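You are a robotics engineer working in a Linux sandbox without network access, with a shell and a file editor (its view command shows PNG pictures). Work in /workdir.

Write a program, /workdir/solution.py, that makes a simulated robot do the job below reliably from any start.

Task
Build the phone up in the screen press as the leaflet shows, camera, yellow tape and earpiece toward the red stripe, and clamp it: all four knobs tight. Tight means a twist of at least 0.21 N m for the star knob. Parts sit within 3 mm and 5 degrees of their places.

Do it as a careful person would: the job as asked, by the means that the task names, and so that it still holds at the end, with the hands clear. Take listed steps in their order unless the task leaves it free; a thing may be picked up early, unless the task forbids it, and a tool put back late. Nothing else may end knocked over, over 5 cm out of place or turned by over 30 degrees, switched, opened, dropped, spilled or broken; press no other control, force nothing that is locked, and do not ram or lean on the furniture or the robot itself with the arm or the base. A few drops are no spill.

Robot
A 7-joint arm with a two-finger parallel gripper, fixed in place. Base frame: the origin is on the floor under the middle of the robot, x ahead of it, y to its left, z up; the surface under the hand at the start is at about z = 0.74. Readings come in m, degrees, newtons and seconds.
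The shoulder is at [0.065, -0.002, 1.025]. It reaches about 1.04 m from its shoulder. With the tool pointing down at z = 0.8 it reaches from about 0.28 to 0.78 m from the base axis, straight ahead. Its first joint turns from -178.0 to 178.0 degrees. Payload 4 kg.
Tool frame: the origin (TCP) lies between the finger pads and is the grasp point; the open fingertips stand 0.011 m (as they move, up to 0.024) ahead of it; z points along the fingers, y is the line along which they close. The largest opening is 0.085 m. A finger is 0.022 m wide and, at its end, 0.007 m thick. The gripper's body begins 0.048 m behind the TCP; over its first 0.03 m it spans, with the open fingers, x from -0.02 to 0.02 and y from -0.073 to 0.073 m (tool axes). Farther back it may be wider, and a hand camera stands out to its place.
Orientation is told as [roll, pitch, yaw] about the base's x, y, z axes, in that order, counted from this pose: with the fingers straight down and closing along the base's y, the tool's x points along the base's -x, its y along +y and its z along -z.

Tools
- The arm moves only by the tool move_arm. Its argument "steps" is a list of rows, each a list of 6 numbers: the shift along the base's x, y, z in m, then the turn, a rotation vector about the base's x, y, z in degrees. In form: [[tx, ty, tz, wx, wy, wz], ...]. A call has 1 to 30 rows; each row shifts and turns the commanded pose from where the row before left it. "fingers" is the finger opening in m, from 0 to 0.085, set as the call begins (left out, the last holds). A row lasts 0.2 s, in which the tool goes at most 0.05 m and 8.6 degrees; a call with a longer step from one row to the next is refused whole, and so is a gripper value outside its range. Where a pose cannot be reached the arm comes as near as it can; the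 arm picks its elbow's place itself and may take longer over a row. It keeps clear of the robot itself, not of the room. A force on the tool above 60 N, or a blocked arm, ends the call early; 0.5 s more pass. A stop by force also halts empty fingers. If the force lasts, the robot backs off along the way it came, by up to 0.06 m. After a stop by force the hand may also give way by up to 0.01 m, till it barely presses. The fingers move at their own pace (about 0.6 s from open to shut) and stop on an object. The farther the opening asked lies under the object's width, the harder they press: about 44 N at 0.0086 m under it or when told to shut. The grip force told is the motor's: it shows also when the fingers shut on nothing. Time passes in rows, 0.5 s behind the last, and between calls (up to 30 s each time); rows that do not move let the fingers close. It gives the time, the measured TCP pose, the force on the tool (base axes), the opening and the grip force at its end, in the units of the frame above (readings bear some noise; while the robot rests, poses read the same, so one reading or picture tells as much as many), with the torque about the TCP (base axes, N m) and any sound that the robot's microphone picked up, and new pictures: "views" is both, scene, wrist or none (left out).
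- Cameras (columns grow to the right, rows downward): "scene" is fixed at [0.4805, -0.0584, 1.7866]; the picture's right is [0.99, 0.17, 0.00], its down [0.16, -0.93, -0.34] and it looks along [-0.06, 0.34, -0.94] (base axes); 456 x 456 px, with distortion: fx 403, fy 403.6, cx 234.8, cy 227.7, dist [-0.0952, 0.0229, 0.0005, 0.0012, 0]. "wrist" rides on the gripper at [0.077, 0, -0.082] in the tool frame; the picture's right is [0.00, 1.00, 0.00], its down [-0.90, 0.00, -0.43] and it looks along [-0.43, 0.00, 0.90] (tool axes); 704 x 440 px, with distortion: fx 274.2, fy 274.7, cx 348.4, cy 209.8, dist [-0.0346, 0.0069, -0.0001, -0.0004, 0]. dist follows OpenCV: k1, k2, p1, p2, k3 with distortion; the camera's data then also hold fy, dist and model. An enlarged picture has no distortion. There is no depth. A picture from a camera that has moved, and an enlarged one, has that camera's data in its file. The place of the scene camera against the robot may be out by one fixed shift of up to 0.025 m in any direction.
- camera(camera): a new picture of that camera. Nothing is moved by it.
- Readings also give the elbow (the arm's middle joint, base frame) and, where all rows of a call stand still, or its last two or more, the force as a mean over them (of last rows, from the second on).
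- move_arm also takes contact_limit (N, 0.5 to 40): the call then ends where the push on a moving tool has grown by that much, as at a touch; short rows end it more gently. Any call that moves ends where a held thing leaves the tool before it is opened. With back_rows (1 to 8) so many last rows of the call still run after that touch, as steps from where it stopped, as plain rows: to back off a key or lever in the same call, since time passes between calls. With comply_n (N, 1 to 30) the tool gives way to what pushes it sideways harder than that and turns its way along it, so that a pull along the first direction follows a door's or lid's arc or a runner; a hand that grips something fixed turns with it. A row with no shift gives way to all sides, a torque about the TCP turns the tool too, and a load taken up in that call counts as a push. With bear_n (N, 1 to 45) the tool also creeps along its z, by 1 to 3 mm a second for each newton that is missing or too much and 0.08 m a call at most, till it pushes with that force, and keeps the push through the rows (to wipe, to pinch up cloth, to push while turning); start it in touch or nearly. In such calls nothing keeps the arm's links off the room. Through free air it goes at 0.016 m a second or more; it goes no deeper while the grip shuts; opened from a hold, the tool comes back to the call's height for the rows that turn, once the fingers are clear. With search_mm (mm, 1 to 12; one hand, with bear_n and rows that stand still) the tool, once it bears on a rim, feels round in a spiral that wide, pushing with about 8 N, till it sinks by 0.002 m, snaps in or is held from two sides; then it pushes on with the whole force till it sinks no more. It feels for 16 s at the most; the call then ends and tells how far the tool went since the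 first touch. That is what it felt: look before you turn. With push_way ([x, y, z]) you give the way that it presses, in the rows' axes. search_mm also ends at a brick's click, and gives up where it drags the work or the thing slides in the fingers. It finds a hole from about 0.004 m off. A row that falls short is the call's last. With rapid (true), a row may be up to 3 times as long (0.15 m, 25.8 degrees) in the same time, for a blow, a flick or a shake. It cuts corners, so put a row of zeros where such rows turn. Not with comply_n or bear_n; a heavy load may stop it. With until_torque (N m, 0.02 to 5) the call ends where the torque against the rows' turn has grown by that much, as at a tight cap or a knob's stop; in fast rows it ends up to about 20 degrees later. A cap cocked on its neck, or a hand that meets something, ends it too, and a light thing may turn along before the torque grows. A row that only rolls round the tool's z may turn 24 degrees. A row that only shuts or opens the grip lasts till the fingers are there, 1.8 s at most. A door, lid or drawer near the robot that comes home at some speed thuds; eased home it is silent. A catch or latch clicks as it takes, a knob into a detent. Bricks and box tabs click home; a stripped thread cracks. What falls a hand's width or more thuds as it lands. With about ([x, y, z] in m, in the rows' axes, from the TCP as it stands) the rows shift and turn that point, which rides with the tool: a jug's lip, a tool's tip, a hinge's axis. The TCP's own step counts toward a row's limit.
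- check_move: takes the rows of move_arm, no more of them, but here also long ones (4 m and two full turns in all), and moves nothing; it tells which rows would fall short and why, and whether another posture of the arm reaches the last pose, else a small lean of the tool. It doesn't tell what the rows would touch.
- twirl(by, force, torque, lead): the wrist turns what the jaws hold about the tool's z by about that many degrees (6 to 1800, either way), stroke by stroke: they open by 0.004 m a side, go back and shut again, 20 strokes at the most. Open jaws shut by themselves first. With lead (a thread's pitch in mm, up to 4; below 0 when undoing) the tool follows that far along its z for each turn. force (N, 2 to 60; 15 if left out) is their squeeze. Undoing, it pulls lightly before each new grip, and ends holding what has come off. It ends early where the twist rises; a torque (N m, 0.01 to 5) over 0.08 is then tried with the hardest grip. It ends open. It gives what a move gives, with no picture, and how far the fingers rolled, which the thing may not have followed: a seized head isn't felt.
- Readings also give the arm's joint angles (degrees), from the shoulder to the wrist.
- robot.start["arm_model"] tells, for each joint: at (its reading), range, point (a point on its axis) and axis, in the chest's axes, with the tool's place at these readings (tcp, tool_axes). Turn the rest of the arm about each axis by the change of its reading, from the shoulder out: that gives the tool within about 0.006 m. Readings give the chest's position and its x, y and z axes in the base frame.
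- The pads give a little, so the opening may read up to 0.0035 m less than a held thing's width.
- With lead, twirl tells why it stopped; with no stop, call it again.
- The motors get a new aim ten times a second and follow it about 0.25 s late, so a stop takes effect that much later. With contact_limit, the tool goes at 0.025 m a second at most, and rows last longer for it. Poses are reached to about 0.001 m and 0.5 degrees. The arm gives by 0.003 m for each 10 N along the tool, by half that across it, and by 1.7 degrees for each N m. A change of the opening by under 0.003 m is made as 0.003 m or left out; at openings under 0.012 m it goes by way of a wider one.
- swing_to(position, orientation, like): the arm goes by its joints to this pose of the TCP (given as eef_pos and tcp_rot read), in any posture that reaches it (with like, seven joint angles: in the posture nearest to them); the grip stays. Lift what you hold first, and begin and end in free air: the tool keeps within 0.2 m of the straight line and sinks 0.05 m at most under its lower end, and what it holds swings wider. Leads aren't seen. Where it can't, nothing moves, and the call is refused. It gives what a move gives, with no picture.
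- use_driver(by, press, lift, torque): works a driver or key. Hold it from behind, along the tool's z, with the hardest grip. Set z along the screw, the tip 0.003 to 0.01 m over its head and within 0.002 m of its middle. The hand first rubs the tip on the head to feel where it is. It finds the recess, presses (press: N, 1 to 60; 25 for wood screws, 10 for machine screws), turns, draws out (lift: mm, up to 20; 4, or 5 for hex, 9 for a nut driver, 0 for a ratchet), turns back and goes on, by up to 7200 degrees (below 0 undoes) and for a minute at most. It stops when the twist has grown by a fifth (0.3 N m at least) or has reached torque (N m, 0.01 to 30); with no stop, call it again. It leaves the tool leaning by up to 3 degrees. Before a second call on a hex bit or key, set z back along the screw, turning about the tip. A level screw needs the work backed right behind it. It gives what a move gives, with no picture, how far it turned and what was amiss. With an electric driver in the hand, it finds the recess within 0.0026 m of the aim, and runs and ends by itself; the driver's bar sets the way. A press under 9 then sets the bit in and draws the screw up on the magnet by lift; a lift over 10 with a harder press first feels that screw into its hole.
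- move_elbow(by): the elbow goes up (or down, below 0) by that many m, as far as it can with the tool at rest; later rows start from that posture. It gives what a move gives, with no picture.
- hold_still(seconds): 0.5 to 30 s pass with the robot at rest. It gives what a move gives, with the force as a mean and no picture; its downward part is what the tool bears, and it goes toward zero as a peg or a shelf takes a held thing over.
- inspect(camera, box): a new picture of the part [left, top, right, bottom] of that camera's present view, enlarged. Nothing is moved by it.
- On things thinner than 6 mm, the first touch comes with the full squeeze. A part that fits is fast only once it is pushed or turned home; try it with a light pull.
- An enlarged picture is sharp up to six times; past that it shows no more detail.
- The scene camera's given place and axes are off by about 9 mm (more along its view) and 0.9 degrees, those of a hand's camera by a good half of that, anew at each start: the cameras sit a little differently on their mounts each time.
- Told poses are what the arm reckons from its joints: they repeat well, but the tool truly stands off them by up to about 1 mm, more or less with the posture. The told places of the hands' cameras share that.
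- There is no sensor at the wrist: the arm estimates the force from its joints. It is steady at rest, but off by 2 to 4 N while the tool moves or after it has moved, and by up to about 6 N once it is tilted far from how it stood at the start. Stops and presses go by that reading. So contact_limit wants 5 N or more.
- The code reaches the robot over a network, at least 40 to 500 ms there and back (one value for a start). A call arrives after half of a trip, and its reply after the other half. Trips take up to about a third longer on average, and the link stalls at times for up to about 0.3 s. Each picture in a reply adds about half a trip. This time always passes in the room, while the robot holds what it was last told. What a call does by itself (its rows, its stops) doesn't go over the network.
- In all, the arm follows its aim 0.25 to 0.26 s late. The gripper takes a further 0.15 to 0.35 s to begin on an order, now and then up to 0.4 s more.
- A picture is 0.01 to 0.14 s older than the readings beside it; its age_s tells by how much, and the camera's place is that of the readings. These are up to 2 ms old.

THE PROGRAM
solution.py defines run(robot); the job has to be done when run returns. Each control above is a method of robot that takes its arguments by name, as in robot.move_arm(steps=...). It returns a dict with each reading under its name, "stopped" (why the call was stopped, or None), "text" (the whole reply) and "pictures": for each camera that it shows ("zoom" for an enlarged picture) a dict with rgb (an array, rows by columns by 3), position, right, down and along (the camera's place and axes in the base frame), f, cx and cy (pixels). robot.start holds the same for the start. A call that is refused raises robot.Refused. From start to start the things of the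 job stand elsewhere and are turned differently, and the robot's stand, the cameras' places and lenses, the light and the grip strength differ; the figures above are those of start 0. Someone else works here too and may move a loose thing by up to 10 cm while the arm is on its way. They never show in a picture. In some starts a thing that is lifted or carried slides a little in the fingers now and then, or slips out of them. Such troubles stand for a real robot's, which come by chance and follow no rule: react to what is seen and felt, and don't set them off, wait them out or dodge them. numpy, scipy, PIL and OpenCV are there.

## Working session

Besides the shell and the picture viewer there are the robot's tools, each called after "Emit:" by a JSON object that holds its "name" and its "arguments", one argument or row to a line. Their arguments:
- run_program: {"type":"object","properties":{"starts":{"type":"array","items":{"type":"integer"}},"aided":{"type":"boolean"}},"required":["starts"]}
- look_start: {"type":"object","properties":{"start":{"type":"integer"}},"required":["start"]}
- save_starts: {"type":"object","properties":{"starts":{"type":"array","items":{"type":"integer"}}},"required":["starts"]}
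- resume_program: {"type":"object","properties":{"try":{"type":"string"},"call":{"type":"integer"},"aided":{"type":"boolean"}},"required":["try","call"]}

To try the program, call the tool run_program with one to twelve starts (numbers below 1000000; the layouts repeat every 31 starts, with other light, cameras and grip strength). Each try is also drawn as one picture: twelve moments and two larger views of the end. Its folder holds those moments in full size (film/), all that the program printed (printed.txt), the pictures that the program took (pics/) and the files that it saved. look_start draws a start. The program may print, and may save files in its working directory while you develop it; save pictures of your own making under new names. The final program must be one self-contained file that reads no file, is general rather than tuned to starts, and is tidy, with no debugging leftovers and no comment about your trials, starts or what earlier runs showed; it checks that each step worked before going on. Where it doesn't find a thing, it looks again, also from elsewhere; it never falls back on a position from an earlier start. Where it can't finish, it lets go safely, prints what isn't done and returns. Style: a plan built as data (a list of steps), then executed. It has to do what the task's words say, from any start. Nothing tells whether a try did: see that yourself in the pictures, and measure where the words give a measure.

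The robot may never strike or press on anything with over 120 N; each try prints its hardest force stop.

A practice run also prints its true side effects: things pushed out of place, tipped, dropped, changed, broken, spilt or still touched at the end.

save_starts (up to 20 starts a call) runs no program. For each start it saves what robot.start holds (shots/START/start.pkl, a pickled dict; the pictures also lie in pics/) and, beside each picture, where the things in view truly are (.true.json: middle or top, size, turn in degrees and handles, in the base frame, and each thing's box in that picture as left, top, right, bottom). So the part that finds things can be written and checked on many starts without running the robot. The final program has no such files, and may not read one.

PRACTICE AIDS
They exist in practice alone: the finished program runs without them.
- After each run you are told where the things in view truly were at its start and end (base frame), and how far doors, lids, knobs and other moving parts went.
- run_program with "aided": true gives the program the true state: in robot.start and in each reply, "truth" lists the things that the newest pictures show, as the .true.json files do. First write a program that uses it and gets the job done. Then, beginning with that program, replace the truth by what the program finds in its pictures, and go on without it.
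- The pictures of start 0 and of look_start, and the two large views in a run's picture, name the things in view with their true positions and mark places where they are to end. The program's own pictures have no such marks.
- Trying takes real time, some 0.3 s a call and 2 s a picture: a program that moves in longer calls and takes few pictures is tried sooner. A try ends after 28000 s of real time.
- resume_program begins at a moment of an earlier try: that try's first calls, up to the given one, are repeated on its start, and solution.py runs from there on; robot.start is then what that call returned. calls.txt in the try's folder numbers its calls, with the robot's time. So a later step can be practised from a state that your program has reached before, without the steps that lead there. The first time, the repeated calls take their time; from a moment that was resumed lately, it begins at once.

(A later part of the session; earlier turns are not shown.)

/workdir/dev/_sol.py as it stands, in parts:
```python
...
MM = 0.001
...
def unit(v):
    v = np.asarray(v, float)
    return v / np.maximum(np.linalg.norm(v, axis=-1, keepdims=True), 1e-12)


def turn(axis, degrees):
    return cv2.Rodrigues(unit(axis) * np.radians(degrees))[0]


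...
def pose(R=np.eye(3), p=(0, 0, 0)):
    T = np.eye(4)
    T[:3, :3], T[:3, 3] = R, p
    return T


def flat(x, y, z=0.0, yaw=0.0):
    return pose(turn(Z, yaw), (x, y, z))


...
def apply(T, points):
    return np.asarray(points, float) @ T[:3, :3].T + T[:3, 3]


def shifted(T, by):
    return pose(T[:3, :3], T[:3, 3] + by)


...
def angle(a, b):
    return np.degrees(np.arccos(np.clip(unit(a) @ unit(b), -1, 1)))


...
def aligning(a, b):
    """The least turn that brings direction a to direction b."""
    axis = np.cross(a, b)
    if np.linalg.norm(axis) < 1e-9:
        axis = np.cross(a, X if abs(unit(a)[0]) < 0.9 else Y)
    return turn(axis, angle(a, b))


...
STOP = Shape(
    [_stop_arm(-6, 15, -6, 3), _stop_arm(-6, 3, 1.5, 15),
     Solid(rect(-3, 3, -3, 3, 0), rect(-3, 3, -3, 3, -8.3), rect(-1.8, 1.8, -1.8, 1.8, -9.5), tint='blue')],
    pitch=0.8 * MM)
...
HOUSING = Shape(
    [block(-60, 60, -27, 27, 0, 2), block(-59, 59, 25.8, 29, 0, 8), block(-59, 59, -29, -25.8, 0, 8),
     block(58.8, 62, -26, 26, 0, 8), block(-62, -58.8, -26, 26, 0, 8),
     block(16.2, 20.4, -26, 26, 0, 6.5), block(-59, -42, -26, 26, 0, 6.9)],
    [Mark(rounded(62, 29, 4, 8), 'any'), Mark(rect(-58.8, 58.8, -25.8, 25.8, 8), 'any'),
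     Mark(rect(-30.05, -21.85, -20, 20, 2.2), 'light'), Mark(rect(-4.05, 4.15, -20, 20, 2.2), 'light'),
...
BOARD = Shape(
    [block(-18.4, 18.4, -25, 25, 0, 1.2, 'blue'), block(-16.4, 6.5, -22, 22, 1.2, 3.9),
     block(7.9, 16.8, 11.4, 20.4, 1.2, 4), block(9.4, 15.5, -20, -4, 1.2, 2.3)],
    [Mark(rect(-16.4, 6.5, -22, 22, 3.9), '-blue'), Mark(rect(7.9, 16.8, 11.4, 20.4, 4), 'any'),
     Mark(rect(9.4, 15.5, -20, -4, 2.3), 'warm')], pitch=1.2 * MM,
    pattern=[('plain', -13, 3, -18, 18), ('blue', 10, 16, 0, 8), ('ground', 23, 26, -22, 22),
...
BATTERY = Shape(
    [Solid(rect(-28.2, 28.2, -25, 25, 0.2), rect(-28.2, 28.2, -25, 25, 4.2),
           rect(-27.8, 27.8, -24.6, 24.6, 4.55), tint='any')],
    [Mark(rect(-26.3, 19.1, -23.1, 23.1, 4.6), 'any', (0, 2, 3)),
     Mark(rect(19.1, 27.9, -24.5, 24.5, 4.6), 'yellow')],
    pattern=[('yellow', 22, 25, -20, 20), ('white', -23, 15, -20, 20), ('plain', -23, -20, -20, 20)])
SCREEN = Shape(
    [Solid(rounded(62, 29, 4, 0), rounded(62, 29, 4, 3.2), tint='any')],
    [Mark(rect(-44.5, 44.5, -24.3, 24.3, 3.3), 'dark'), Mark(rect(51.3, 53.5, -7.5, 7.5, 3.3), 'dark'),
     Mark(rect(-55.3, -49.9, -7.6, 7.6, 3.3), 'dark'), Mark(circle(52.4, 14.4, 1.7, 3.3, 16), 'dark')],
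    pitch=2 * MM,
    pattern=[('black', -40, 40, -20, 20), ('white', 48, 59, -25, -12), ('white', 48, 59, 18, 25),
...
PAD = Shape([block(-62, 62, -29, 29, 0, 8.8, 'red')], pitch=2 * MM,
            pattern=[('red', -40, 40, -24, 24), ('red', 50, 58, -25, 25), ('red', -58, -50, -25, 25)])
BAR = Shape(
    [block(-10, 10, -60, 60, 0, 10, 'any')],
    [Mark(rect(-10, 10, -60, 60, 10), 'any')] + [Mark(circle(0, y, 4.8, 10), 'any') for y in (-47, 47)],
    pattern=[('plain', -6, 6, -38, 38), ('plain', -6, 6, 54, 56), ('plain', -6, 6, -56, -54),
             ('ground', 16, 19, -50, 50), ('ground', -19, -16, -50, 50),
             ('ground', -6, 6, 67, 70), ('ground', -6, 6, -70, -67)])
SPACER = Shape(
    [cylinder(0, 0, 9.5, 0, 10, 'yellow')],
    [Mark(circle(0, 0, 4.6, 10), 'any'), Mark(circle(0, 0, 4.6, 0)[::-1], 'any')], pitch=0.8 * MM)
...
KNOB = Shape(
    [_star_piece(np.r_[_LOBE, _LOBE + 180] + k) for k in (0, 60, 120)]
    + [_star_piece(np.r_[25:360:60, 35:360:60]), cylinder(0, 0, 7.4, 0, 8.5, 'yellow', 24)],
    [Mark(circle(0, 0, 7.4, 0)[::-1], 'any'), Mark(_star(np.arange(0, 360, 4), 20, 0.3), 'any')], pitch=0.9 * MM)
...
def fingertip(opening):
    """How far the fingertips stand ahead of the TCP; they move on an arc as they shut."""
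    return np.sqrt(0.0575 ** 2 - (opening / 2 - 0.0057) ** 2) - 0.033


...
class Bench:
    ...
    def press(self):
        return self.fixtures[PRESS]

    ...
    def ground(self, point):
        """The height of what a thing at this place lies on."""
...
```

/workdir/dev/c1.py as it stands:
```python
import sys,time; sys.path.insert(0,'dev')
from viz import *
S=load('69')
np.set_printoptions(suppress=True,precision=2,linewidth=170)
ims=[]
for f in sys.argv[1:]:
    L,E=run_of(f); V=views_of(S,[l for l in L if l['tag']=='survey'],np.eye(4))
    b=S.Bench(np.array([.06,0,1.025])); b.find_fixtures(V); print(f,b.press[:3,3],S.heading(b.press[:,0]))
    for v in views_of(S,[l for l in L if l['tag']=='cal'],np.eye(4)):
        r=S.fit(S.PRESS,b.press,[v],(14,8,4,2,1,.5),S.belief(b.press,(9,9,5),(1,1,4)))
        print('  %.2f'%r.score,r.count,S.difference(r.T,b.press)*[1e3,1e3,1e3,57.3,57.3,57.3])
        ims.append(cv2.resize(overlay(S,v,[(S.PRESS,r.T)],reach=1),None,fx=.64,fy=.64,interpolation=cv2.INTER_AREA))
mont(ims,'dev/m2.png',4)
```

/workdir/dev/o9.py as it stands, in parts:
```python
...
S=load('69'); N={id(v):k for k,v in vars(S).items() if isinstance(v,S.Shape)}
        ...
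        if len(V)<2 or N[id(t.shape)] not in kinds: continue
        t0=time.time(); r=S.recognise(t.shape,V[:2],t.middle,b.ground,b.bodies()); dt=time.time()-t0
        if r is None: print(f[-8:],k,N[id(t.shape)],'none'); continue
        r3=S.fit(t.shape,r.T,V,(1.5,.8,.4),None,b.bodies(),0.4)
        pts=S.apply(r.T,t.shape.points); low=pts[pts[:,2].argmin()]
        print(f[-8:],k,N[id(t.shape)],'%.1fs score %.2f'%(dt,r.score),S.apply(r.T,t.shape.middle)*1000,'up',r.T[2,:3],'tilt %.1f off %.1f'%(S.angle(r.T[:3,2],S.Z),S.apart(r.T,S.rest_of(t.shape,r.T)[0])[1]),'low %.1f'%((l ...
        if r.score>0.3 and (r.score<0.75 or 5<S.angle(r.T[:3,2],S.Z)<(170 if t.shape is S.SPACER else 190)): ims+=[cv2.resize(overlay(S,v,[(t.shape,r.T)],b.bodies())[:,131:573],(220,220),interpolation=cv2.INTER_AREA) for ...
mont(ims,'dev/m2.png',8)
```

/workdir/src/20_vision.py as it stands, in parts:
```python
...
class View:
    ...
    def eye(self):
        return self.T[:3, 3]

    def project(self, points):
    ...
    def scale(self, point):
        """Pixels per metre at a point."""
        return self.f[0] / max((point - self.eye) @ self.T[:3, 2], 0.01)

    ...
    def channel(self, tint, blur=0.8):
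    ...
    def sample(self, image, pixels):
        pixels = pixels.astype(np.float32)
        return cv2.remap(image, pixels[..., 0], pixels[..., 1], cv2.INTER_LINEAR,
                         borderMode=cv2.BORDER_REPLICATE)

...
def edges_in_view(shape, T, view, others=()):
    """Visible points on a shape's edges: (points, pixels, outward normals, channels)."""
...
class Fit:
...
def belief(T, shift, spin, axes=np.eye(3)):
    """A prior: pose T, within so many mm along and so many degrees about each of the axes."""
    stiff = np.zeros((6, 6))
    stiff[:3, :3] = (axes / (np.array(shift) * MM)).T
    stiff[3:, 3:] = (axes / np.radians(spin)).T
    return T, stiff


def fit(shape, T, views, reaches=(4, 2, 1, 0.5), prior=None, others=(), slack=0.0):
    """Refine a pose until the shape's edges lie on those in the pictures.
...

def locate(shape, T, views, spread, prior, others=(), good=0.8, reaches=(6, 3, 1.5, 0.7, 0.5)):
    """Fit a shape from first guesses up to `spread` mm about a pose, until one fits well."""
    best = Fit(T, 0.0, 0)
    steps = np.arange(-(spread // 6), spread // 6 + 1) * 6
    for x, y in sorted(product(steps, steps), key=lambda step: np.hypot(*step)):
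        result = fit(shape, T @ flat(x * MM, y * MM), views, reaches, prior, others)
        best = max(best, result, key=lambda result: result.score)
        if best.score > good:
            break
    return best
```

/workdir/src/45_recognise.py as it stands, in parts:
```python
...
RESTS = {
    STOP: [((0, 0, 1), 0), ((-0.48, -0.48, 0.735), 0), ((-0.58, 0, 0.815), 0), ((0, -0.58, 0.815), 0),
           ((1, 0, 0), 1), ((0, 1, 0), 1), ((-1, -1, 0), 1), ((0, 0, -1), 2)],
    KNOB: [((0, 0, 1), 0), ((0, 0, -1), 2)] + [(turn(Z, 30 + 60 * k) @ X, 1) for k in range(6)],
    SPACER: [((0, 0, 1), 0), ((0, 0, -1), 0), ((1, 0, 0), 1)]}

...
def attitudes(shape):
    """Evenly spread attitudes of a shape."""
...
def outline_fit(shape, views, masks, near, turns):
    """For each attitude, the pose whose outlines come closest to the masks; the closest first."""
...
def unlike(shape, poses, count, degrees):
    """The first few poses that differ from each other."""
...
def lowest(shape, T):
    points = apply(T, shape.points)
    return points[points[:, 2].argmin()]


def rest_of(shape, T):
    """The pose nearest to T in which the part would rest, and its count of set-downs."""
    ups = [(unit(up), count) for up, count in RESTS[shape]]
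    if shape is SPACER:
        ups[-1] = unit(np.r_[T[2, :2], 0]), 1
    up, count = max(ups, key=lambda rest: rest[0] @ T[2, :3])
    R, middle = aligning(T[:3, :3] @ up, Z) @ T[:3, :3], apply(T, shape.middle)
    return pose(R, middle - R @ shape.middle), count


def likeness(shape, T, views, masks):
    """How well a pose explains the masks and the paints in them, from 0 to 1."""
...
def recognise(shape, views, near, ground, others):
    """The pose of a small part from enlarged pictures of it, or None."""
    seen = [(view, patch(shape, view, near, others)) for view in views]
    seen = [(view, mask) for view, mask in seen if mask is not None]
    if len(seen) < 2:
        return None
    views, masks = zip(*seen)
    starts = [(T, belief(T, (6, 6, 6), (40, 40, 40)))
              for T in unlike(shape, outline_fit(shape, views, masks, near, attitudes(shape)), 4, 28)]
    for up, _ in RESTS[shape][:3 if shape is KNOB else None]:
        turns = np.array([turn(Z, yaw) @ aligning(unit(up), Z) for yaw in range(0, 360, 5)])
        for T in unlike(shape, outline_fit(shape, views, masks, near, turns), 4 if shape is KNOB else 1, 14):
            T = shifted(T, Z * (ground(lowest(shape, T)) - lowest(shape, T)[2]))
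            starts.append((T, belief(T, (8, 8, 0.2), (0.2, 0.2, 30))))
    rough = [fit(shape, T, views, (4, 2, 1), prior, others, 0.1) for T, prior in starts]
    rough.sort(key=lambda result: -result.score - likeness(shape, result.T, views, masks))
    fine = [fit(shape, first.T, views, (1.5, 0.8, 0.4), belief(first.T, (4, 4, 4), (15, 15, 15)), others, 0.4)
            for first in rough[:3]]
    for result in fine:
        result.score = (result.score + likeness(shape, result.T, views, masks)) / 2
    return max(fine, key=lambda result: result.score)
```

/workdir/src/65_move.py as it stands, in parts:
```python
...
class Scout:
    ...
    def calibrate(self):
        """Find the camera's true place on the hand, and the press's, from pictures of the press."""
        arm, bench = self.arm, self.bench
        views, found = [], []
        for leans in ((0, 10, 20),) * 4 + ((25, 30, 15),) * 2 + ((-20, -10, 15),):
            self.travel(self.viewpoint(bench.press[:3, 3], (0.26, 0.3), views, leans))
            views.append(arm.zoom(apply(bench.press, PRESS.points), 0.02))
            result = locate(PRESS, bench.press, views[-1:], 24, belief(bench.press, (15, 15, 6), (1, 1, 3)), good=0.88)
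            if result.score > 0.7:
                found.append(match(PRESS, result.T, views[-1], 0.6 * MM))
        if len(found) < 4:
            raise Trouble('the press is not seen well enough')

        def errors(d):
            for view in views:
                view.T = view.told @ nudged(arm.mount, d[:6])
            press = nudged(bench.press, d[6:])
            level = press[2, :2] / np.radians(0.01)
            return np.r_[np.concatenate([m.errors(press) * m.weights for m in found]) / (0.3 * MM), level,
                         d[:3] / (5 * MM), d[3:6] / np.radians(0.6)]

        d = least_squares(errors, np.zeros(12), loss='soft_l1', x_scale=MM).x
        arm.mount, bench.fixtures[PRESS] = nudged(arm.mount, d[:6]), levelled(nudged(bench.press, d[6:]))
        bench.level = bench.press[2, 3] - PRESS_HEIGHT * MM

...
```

View /workdir/dev/m2.png

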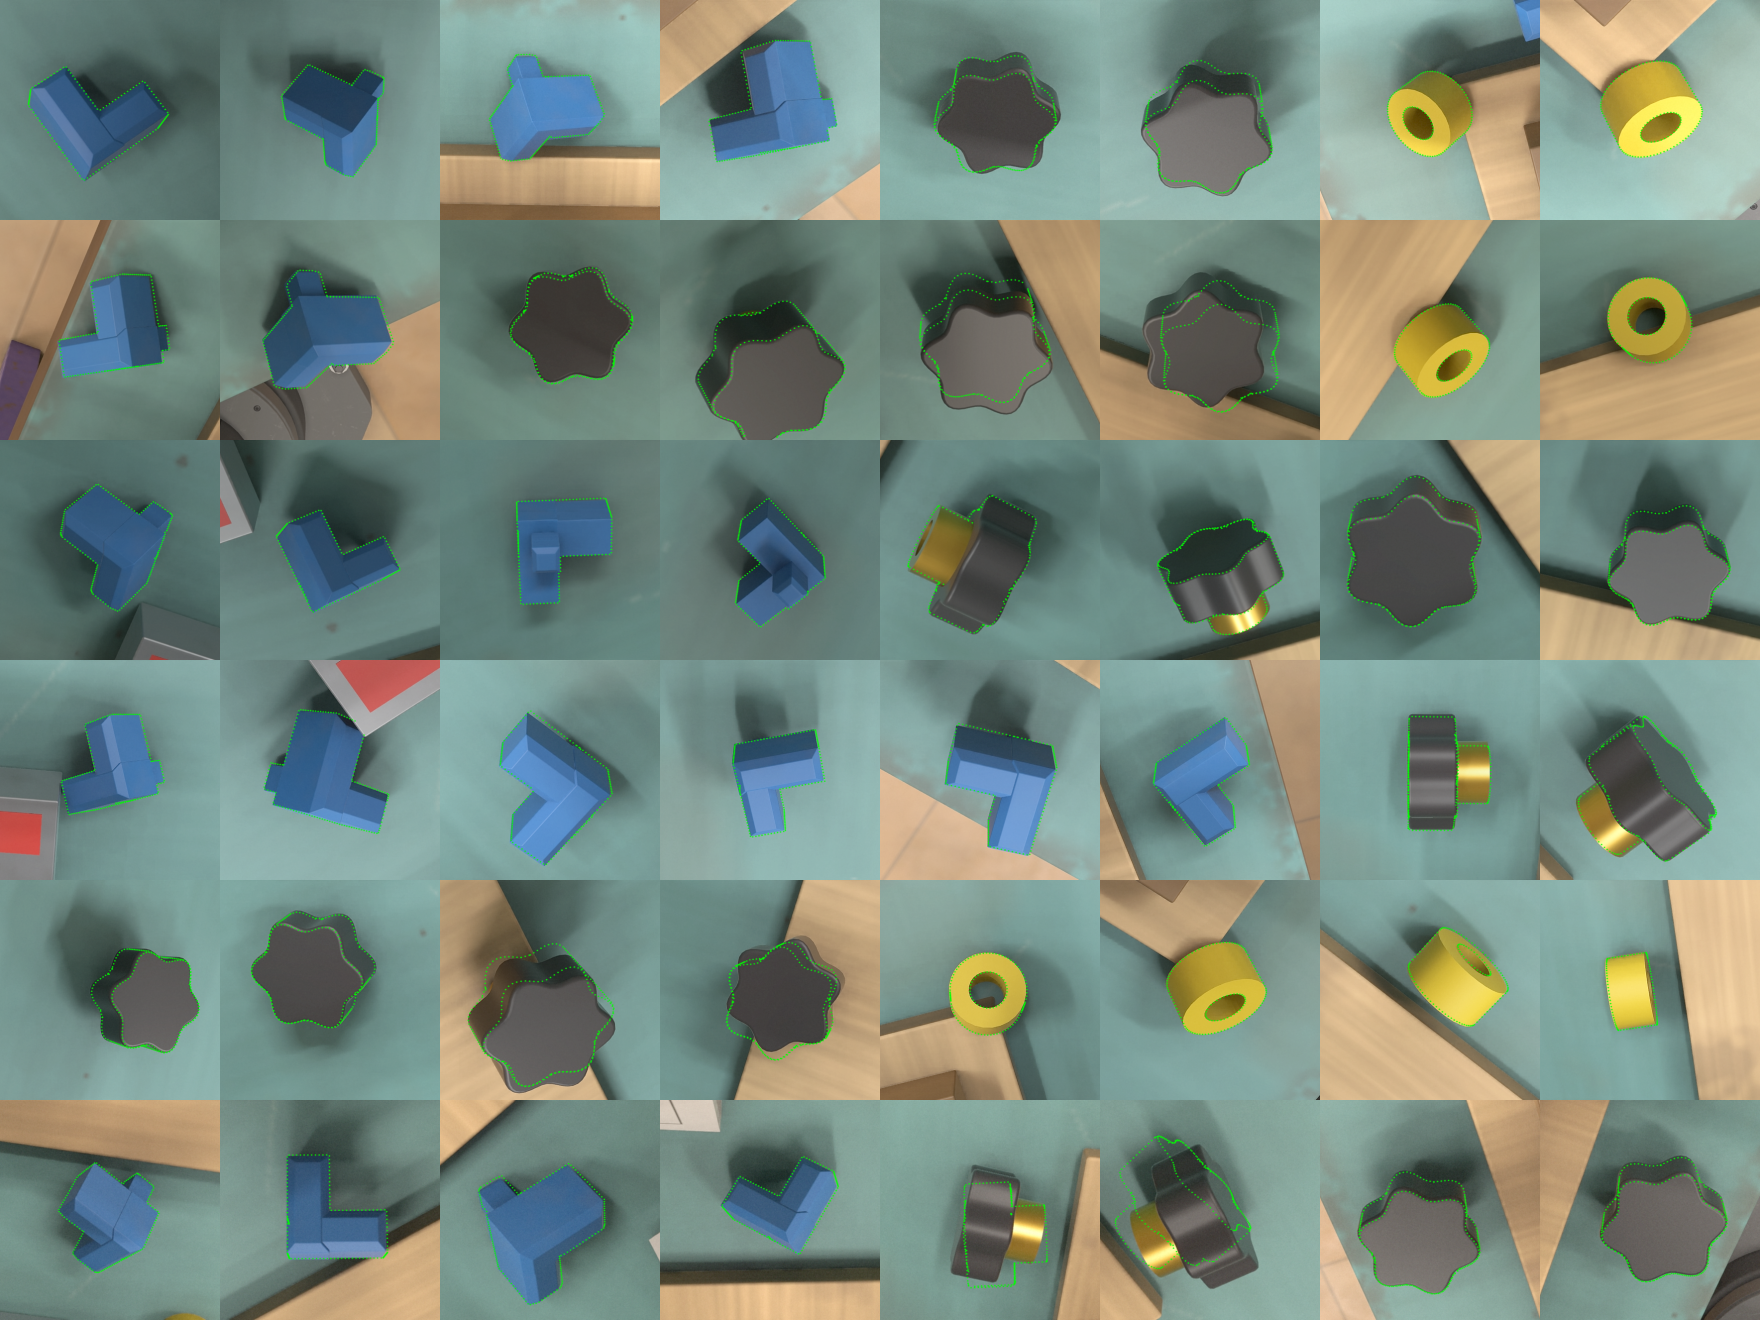

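```bash
cd /workdir && python3 - <<'EOF'
p='src/20_vision.py'; s=open(p).read()
i=s.index("def locate(")
s=s[:i]+'''def slide(shape, T, views, spread, others=(), axes=(X, Y)):
    """Shift a pose by up to `spread` mm along two axes, to where its edges meet the most contrast."""
    step = max(0.8, spread / 12) * MM
    ticks = np.arange(-spread * MM, spread * MM + step / 2, step)
    shifts = np.array(list(product(ticks, ticks))) @ np.array(axes)
    total, count = np.zeros(len(shifts)), 0
    for view in views:
        points, pixels, normals, tints = edges_in_view(shape, T, view, others)
        span = 0.6 * step * view.scale(apply(T, shape.middle))
        blur = next((b for b in (0.7, 1.4, 2.8) if b >= 0.6 * span), 5.6)
        for tint in set(tints):
            some = np.flatnonzero(tints == tint)[::2]
            line = view.project(apply(T, points[some]) + shifts[:, None])
            image = view.channel(tint.lstrip('-'), blur)
            change = view.sample(image, line - normals[some] * span) - view.sample(image, line + normals[some] * span)
            change = np.linalg.norm(change, axis=2) if tint == 'any' else -change if tint[0] == '-' else change
            total += np.sqrt(np.clip((change - 0.008) / 0.06, 0, 1)).sum(1)
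            count += len(some)
    return Fit(shifted(T, shifts[total.argmax()]), total.max() / max(count, 1), count)


def locate(shape, T, views, spread, prior, others=(), yaws=(0,), axes=(X, Y)):
    """Fit a shape that lies within `spread` mm of a pose."""
    first = max((slide(shape, T @ flat(0, 0, 0, yaw), views, spread, others, axes) for yaw in yaws),
                key=lambda result: result.score)
    reaches = [reach for reach in (3, 1.5) if reach < spread / 3] + [1.2, 0.7, 0.4]
    return fit(shape, first.T, views, reaches, prior, others, 0.4 if len(views) > 1 else 0)


'''
open(p,'w').write(s)
p='src/65_move.py'; s=open(p).read()
s=s.replace("24, belief(bench.press, (15, 15, 6), (1, 1, 3)), good=0.88)","26, belief(bench.press, (15, 15, 8), (1, 1, 3)))")
open(p,'w').write(s)

p='src/45_recognise.py'; s=open(p).read()
s=s.replace("""    KNOB: [((0, 0, 1), 0), ((0, 0, -1), 2)] + [(turn(Z, 30 + 60 * k) @ X, 1) for k in range(6)],
""","""    KNOB: [((0, 0, 1), 0), ((0, 0, -1), 2)] + [(turn(Z, spin) @ X, 1) for spin in (0, 15, 30, 45)],
""")
s=s.replace("""    if shape is SPACER:
        ups[-1] = unit(np.r_[T[2, :2], 0]), 1
""","""    if shape is not STOP:
        ups[2:] = [(unit(np.r_[T[2, :2], 0]), 1)]
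""")
i=s.index("    starts = [(T, belief")
s=s[:i]+'''
    def worth(result):
        foot = lowest(shape, result.T)
        afloat = max(abs(foot[2] - ground(foot)) / MM - 2, 0)
        return (result.score + likeness(shape, result.T, views, masks)) / 2 - min(0.04 * afloat, 0.2)

    resting = []
    for up, _ in RESTS[shape]:
        turns = np.array([turn(Z, yaw) @ aligning(unit(up), Z) for yaw in range(0, 360, 3)])
        if shape is not STOP and abs(up[2]) == 1:
            turns = turns[:20 if shape is KNOB else 1]
        for T in unlike(shape, outline_fit(shape, views, masks, near, turns), 7 if shape is KNOB else 2, 7):
            for level in {ground(near + 8 * MM * way) for way in (X, -X, Y, -Y)}:
                resting.append(slide(shape, shifted(T, Z * (level - lowest(shape, T)[2])), views, 7, others))
    resting.sort(key=lambda result: -result.score - 0.5 * likeness(shape, result.T, views, masks))
    starts = [result.T for result in resting[:4]]
    starts += [fit(shape, T, views, (4, 2), belief(T, (6, 6, 6), (40, 40, 40)), others, 0.1).T
               for T in unlike(shape, outline_fit(shape, views, masks, near, attitudes(shape)), 4, 28)]
    fine = [fit(shape, T, views, (1.5, 1, 0.7, 0.4), belief(T, (4, 4, 4), (15, 15, 15)), others, 0.4) for T in starts]
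    return max((Fit(result.T, worth(result), result.count) for result in fine), key=lambda result: result.score)


'''
open(p,'w').write(s)
s=open('dev/c1.py').read().replace("S.fit(S.PRESS,b.press,[v],(14,8,4,2,1,.5),S.belief(b.press,(9,9,5),(1,1,4)))","S.locate(S.PRESS,b.press,[v],26,S.belief(b.press,(15,15,8),(1,1,3)))")
open('dev/c1.py','w').write(s)
s=open('dev/o9.py').read().replace("(r.score<0.75 or 5<S.angle(r.T[:3,2],S.Z)<(170 if t.shape is S.SPACER else 190))","(r.score<0.76 or (t.shape is S.KNOB and S.angle(r.T[:3,2],S.Z)>5))")
open('dev/o9.py','w').write(s)
EOF
python3 dev/c1.py runs/013_start{2,11,3} | awk '{printf "%s ", $1} END {print ""}'; python3 dev/o9.py STOP,KNOB,SPACER runs/012_* runs/013_start{3,5,7,16} | grep -v none > /tmp/o.txt; grep KNOB /tmp/o.txt; awk '$6<0.85' /tmp/o.txt | grep -v KNOB; grep "start7.*STOP" /tmp/o.txt
```

```text
runs/013_start2 0.88 0.95 0.94 0.95 0.95 0.96 0.96 runs/013_start11 0.92 0.97 0.97 0.96 0.96 0.57 0.82 runs/013_start3 0.99 0.90 0.98 0.98 0.98 0.99 0.98 
2_start0 12 KNOB 1.5s score 0.79 [589.18   1.98 751.72] up [-0.01 -0.01  1.  ] tilt 0.7 off 0.7 low 1.1 3v 0.73 [0.31 0.09]
2_start0 14 KNOB 1.5s score 0.82 [892.   102.61 751.22] up [0.01 0.02 1.  ] tilt 1.5 off 1.5 low 0.5 3v 0.72 [0.06 0.39]
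2_start0 15 KNOB 1.5s score 0.79 [831.25 258.06 751.35] up [ 0.03 -0.04  1.  ] tilt 2.6 off 2.6 low 0.5 3v 0.76 [0.22 0.13]
2_start0 16 KNOB 1.5s score 0.16 [627.77 266.1  762.09] up [ 0.96  0.27 -0.06] tilt 93.5 off 3.5 low -1.2 3v 0.17 [1.01 5.07]
2_start0 17 KNOB 1.5s score 0.80 [639.35 375.91 751.44] up [0.01 0.02 1.  ] tilt 1.1 off 1.1 low 0.8 3v 0.74 [0.06 0.63]
_start13 13 KNOB 1.4s score 0.77 [ 713.13 -199.14  750.7 ] up [ 0.02 -0.01  1.  ] tilt 1.4 off 1.4 low 0.3 3v 0.64 [0.12 0.57]
_start13 14 KNOB 1.4s score 0.79 [773.29 172.07 750.8 ] up [0.02 0.02 1.  ] tilt 1.5 off 1.5 low 0.4 3v 0.74 [0.44 0.39]
_start13 16 KNOB 1.5s score 0.80 [599.18 294.64 751.14] up [-0.02  0.01  1.  ] tilt 1.4 off 1.4 low 0.8 3v 0.75 [0.1 0.8]
_start13 17 KNOB 1.5s score 0.82 [524.72 332.18 751.44] up [0.02 0.02 1.  ] tilt 1.4 off 1.4 low 1.1 3v 0.76 [0.3  0.58]
_start13 18 KNOB 1.4s score 0.14 [-14.1  773.33 749.81] up [-0.03  0.01  1.  ] tilt 2.0 off 2.0 low -0.6 3v 0.08 [1.25 4.5 ]
_start13 19 KNOB 1.4s score 0.11 [ 72.09 851.5  750.66] up [ 0.01 -0.05  1.  ] tilt 2.8 off 2.8 low 0.1 3v 0.09 [0.44 1.48]
_start13 20 KNOB 1.5s score 0.13 [116.32 899.52 750.52] up [0. 0. 1.] tilt 0.3 off 0.3 low 0.3 3v 0.05 [2.31 5.89]
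3_start3 11 KNOB 1.5s score 0.76 [885.67  11.97 750.33] up [ 0.01 -0.02  1.  ] tilt 1.6 off 1.6 low 0.2 3v 0.61 [0.33 0.62]
3_start3 12 KNOB 1.5s score 0.67 [534.74 159.58 750.34] up [0.02 0.   1.  ] tilt 1.1 off 1.1 low 0.3 3v 0.67 [0.28 0.36]
3_start3 13 KNOB 1.4s score 0.76 [796.28 351.76 750.8 ] up [0.01 0.01 1.  ] tilt 1.0 off 1.0 low 0.7 3v 0.66 [0.22 0.58]
3_start3 14 KNOB 1.4s score 0.77 [346.3  201.53 750.59] up [0.01 0.02 1.  ] tilt 1.4 off 1.4 low 0.5 3v 0.64 [0.51 0.9 ]
3_start5 11 KNOB 1.6s score 0.81 [635.18 -78.43 750.96] up [0.01 0.02 1.  ] tilt 1.0 off 1.0 low 0.9 3v 0.72 [0.35 0.42]
3_start5 12 KNOB 1.5s score 0.67 [676.47 301.22 754.95] up [0.71 0.7  0.01] tilt 89.7 off 0.3 low 0.8 3v 0.68 [0.2  0.59]
3_start5 13 KNOB 1.5s score 0.71 [721.74 244.96 751.35] up [0.02 0.02 1.  ] tilt 1.7 off 1.7 low 1.2 3v 0.70 [0.22 0.52]
3_start5 14 KNOB 1.5s score 0.81 [359.28 200.52 751.13] up [0.01 0.01 1.  ] tilt 0.8 off 0.8 low 1.1 3v 0.70 [0.21 0.49]
3_start7 11 KNOB 1.3s score 0.78 [ 698.43 -134.64  754.38] up [0.26 0.97 0.03] tilt 88.3 off 1.7 low 0.4 3v 0.58 [0.4  0.37]
3_start7 12 KNOB 1.3s score 0.76 [904.19 109.93 750.1 ] up [ 0.   -0.03  1.  ] tilt 1.5 off 1.5 low 0.2 3v 0.71 [0.54 0.59]
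3_start7 13 KNOB 1.4s score 0.80 [ 796.41 -106.44  750.63] up [-0.02 -0.04  1.  ] tilt 2.4 off 2.4 low 0.6 3v 0.57 [0.9  2.75]
3_start7 14 KNOB 1.9s score 0.74 [788.42 142.18 758.21] up [-0.   -0.05  1.  ] tilt 2.8 off 2.8 low 0.1 3v 0.64 [0.37 1.49]
_start16 11 KNOB 1.3s score 0.84 [831.06 178.54 750.67] up [ 0.   -0.03  1.  ] tilt 1.9 off 1.9 low 0.5 3v 0.79 [0.12 0.37]
_start16 12 KNOB 1.3s score 0.84 [315.66 236.66 750.97] up [-0.03  0.02  1.  ] tilt 1.9 off 1.9 low 0.8 3v 0.78 [0.38 0.98]
_start16 13 KNOB 1.3s score 0.41 [661.25 -89.08 753.66] up [0.84 0.54 0.01] tilt 89.5 off 0.5 low 0.3 3v 0.24 [0.3  2.71]
_start16 14 KNOB 1.4s score 0.66 [554.39 -40.66 750.76] up [-0.02  0.01  1.  ] tilt 1.1 off 1.1 low 0.7 3v 0.77 [0.17 0.77]
2_start0 7 STOP 0.8s score 0.84 [725.08 -15.38 752.46] up [-0.01 -0.01  1.  ] tilt 1.0 off 1.0 low 0.5 3v 0.71 [0.21 0.53]
3_start3 7 STOP 0.7s score 0.83 [715.74 240.24 759.38] up [ 0.02 -0.01 -1.  ] tilt 178.8 off 1.2 low -0.3 3v 0.70 [0.32 0.61]
_start16 7 STOP 0.6s score 0.82 [714.03 -54.55 751.27] up [0.   0.01 1.  ] tilt 0.8 off 0.8 low -0.3 3v 0.79 [0.1  0.51]
_start16 10 STOP 0.6s score 0.84 [695.06 278.1  745.89] up [-0.5  -0.47  0.73] tilt 43.4 off 1.5 low -0.1 3v 0.78 [0.34 1.3 ]
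3_start7 7 STOP 0.7s score 0.91 [489.1  162.52 745.59] up [-0.49 -0.48  0.73] tilt 43.3 off 0.9 low -0.2 3v 0.80 [0.1  0.66]
3_start7 8 STOP 0.7s score 0.91 [404.45 176.37 750.97] up [-0. -0.  1.] tilt 0.1 off 0.1 low -0.2 3v 0.88 [0.2  0.19]
3_start7 9 STOP 0.8s score 0.89 [843.52  49.94 759.05] up [0. 0. 1.] tilt 0.2 off 0.2 low -0.2 3v 0.84 [0.05 0.08]
3_start7 10 STOP 0.6s score 0.91 [514.83 -11.03 750.89] up [-0.    0.01  1.  ] tilt 0.4 off 0.4 low -0.3 3v 0.87 [0.12 0.13]
```

View /workdir/dev/m2.png

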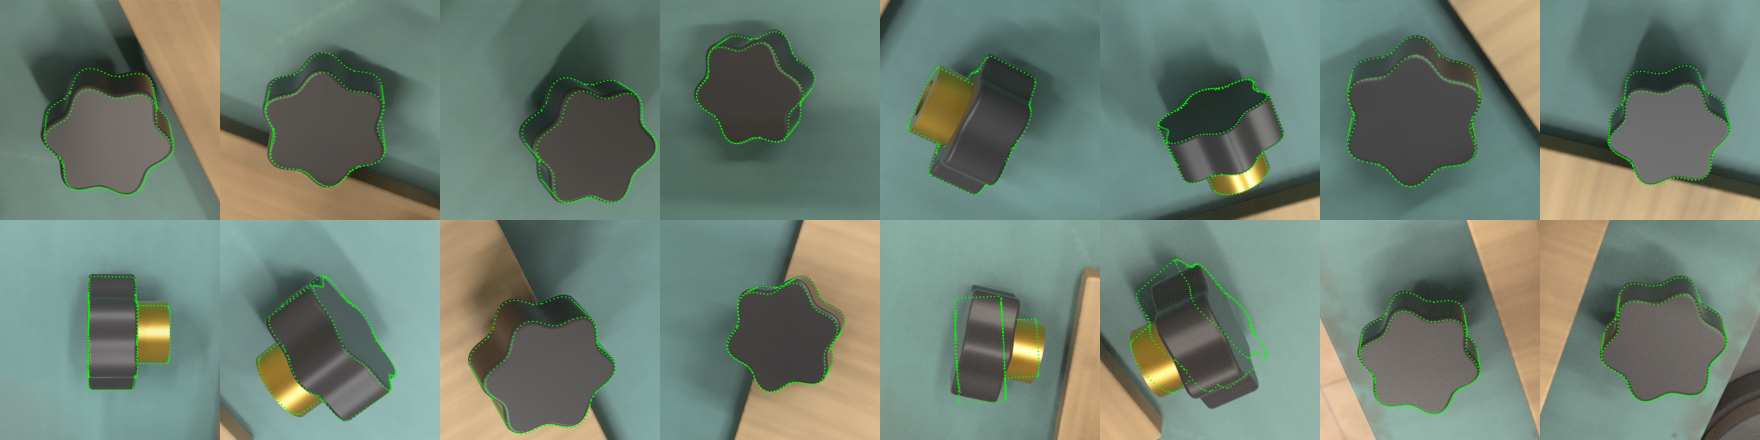

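```bash
cd /workdir && python3 - <<'EOF'
p='src/45_recognise.py'; s=open(p).read()
s=s.replace('''"""The pose of a small part from enlarged pictures of it, or None."""''','''"""The best fit of a small part to enlarged pictures, and its lead over the other ways to lie."""''')
s=s.replace("""    if len(seen) < 2:
        return None
""","""    if len(seen) < 2:
        return Fit(np.eye(4), 0.0, 0), 0.0
""")
s=s.replace("afloat = max(abs(foot[2] - ground(foot)) / MM - 2, 0)","below = ground(foot), ground(apply(result.T, shape.middle))\n        afloat = max(foot[2] - min(below), below[0] - foot[2], 2 * MM) / MM - 2")
s=s.replace("""        for T in unlike(shape, outline_fit(shape, views, masks, near, turns), 7 if shape is KNOB else 2, 7):
""","""        for T in unlike(shape, outline_fit(shape, views, masks, near, turns), 14 if shape is KNOB else 2, 7):
""")
i=s.index("    return max((Fit(result.T, worth")
s=s[:i]+'''    best, *rest = sorted((Fit(result.T, worth(result), result.count) for result in fine), key=lambda f: -f.score)
    rivals = [other.score for other in rest if 30 < angle(other.T[:3, 2], best.T[:3, 2]) < (150 if shape is SPACER else 181)]
    return best, best.score - max(rivals, default=0)


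'''
open(p,'w').write(s)
s=open('dev/o9.py').read().replace("r=S.recognise","r,lead=S.recognise").replace("if r is None","if r.score==0").replace("'3v %.2f'%r3.score","'3v %.2f lead %.2f'%(r3.score,lead)")
open('dev/o9.py','w').write(s)
EOF
python3 dev/o9.py STOP,KNOB,SPACER runs/012_* runs/013_start{3,5,7,16} | grep -v none > /tmp/o.txt;  awk '$6<0.72' /tmp/o.txt; echo; grep "lead 0.0" /tmp/o.txt
cat > src/55_grips.py <<'EOF'
# ---------------------------------------------------------------- how the parts can be held

@dataclass(eq=False)
class Grip:
    """The tool's pose in a part's frame, the part's width there and how weak a hold that is."""
    T: np.ndarray
    width: float
    weakness: float = 0.0


def grip_at(axis, way, point, width):
    """The tool pose that closes along `axis`, points along `way` and has its fingertips at `point`."""
    return pose(np.column_stack([np.cross(axis, way), axis, way]), point - way * fingertip(width))


def plain_grips(axis, width, tips):
    return [Grip(grip_at(side * axis, -Z, np.array(tips) * MM, width * MM), width * MM) for side in (1, -1)]


def slanted_grips(axis, width, corner, across, along, weakness=0.0):
    """Grips from all sides on a patch (mm) that both pads can press."""
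    spots = (np.array(corner) + [a * np.array(across) + b * np.array(along)
                                 for a, b in product(np.linspace(0, 1, 7), np.linspace(0, 1, 13))]) * MM
    axis, grips = unit(axis), []
    first = -Z if abs(axis[2]) < 0.5 else X
    for way in (turn(axis, spin) @ first for spin in np.arange(0, 360, 7.5)):
        deep, wide = (spots - spots.mean(0)) @ way, (spots - spots.mean(0)) @ np.cross(axis, way)
        for depth, aside in product(np.arange(-1, 6, 1.0) * MM, np.array([0, -3, 3, -6, 6]) * MM):
            share = np.mean((deep < depth - 0.5 * MM) & (np.abs(wide - aside) < 10.5 * MM))
            point = spots.mean(0) + depth * way + aside * np.cross(axis, way)
            cost = weakness + 6 * (1 - share) ** 2 + abs(aside) / (8 * MM)
            grips += [Grip(grip_at(side * axis, way, point, width * MM), width * MM, cost)
                      for side in (1, -1) if share > 0.38]
    return grips


@lru_cache(maxsize=None)
def grips_of(shape):
    if shape is STOP:
        return (slanted_grips(Y, 21, (-6, 4.5, 0), (9, 0, 0), (0, 0, 12))
                + slanted_grips(X, 21, (4.5, -6, 0), (0, 9, 0), (0, 0, 12))
                + slanted_grips((1, -1, 0), 29.7, (4.5, 4.5, 0), (0, 0, 0), (0, 0, 12), 0.5)
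                + slanted_grips(Z, 23, (-1.8, -1.8, 2), (3.6, 0, 0), (0, 3.6, 0), 3))
    if shape is SPACER:
        grips = slanted_grips(Z, 10, (-6, -6, 5), (12, 0, 0), (0, 12, 0), 1)
        for spin in range(0, 180, 15):
            grips += slanted_grips(turn(Z, spin) @ X, 19, (0, 0, 0), (0, 0, 0), (0, 0, 10))
        return grips
    if shape is KNOB:
        grips = []
        for spin in range(0, 180, 30):
            width, weakness = (29.3, 0.7) if spin % 60 == 0 else (26.0, 0.0)
            grips += slanted_grips(turn(Z, spin) @ X, width, (0, 0, 9), (0, 0, 0), (0, 0, 10.5), weakness)
        return grips
    axis, width, tips = {HOUSING: (Y, 58, (0, 0, 2.2)), BOARD: (Y, 44, (-4, 0, 1.7)), BATTERY: (Y, 50, (0, 0, 2.0)),
                         SCREEN: (Y, 58, (0, 0, 0.3)), PAD: (Y, 58, (0, 0, 2.2)), BAR: (X, 20, (0, 0, 2.2))}[shape]
    return plain_grips(axis, width, tips)


EOF
```

```text
2_start0 16 KNOB 1.6s score 0.16 [627.77 266.1  762.09] up [ 0.96  0.27 -0.06] tilt 93.5 off 3.5 low -1.2 3v 0.17 lead 0.08 [1.01 5.07]
_start13 18 KNOB 1.7s score 0.14 [-14.1  773.33 749.81] up [-0.03  0.01  1.  ] tilt 2.0 off 2.0 low -0.6 3v 0.08 lead 0.18 [1.25 4.5 ]
_start13 19 KNOB 1.5s score 0.11 [ 72.09 851.5  750.66] up [ 0.01 -0.05  1.  ] tilt 2.8 off 2.8 low 0.1 3v 0.09 lead 0.24 [0.44 1.48]
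_start13 20 KNOB 1.6s score 0.13 [116.32 899.52 750.52] up [0. 0. 1.] tilt 0.3 off 0.3 low 0.3 3v 0.05 lead 0.03 [2.31 5.89]
3_start3 9 STOP 0.7s score 0.65 [593.38 -48.69 759.07] up [-0.01  0.    1.  ] tilt 0.6 off 0.6 low -0.3 3v 0.82 lead 0.14 [0.34 0.27]
3_start3 12 KNOB 1.8s score 0.67 [534.74 159.58 750.34] up [0.02 0.   1.  ] tilt 1.1 off 1.1 low 0.3 3v 0.67 lead 0.56 [0.28 0.36]
3_start5 12 KNOB 1.9s score 0.67 [676.47 301.22 754.95] up [0.71 0.7  0.01] tilt 89.7 off 0.3 low 0.8 3v 0.68 lead 0.56 [0.2  0.59]
3_start5 13 KNOB 1.9s score 0.71 [721.74 244.96 751.35] up [0.02 0.02 1.  ] tilt 1.7 off 1.7 low 1.2 3v 0.70 lead 0.66 [0.22 0.52]
3_start7 9 STOP 0.7s score 0.69 [843.52  49.94 759.05] up [0. 0. 1.] tilt 0.2 off 0.2 low -0.2 3v 0.84 lead 0.04 [0.05 0.08]
_start16 13 KNOB 1.8s score 0.64 [659.64 -89.46 754.66] up [ 0.67  0.74 -0.05] tilt 92.6 off 2.6 low -0.0 3v 0.56 lead 0.26 [0.12 2.68]
_start16 14 KNOB 1.9s score 0.66 [554.39 -40.66 750.76] up [-0.02  0.01  1.  ] tilt 1.1 off 1.1 low 0.7 3v 0.77 lead 0.57 [0.17 0.77]

2_start0 16 KNOB 1.6s score 0.16 [627.77 266.1  762.09] up [ 0.96  0.27 -0.06] tilt 93.5 off 3.5 low -1.2 3v 0.17 lead 0.08 [1.01 5.07]
_start13 20 KNOB 1.6s score 0.13 [116.32 899.52 750.52] up [0. 0. 1.] tilt 0.3 off 0.3 low 0.3 3v 0.05 lead 0.03 [2.31 5.89]
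3_start7 9 STOP 0.7s score 0.69 [843.52  49.94 759.05] up [0. 0. 1.] tilt 0.2 off 0.2 low -0.2 3v 0.84 lead 0.04 [0.05 0.08]
_start16 9 STOP 0.6s score 0.94 [496.59 191.59 748.31] up [-0.01 -0.56  0.83] tilt 33.8 off 1.7 low 0.4 3v 0.88 lead 0.09 [0.21 0.16]
```

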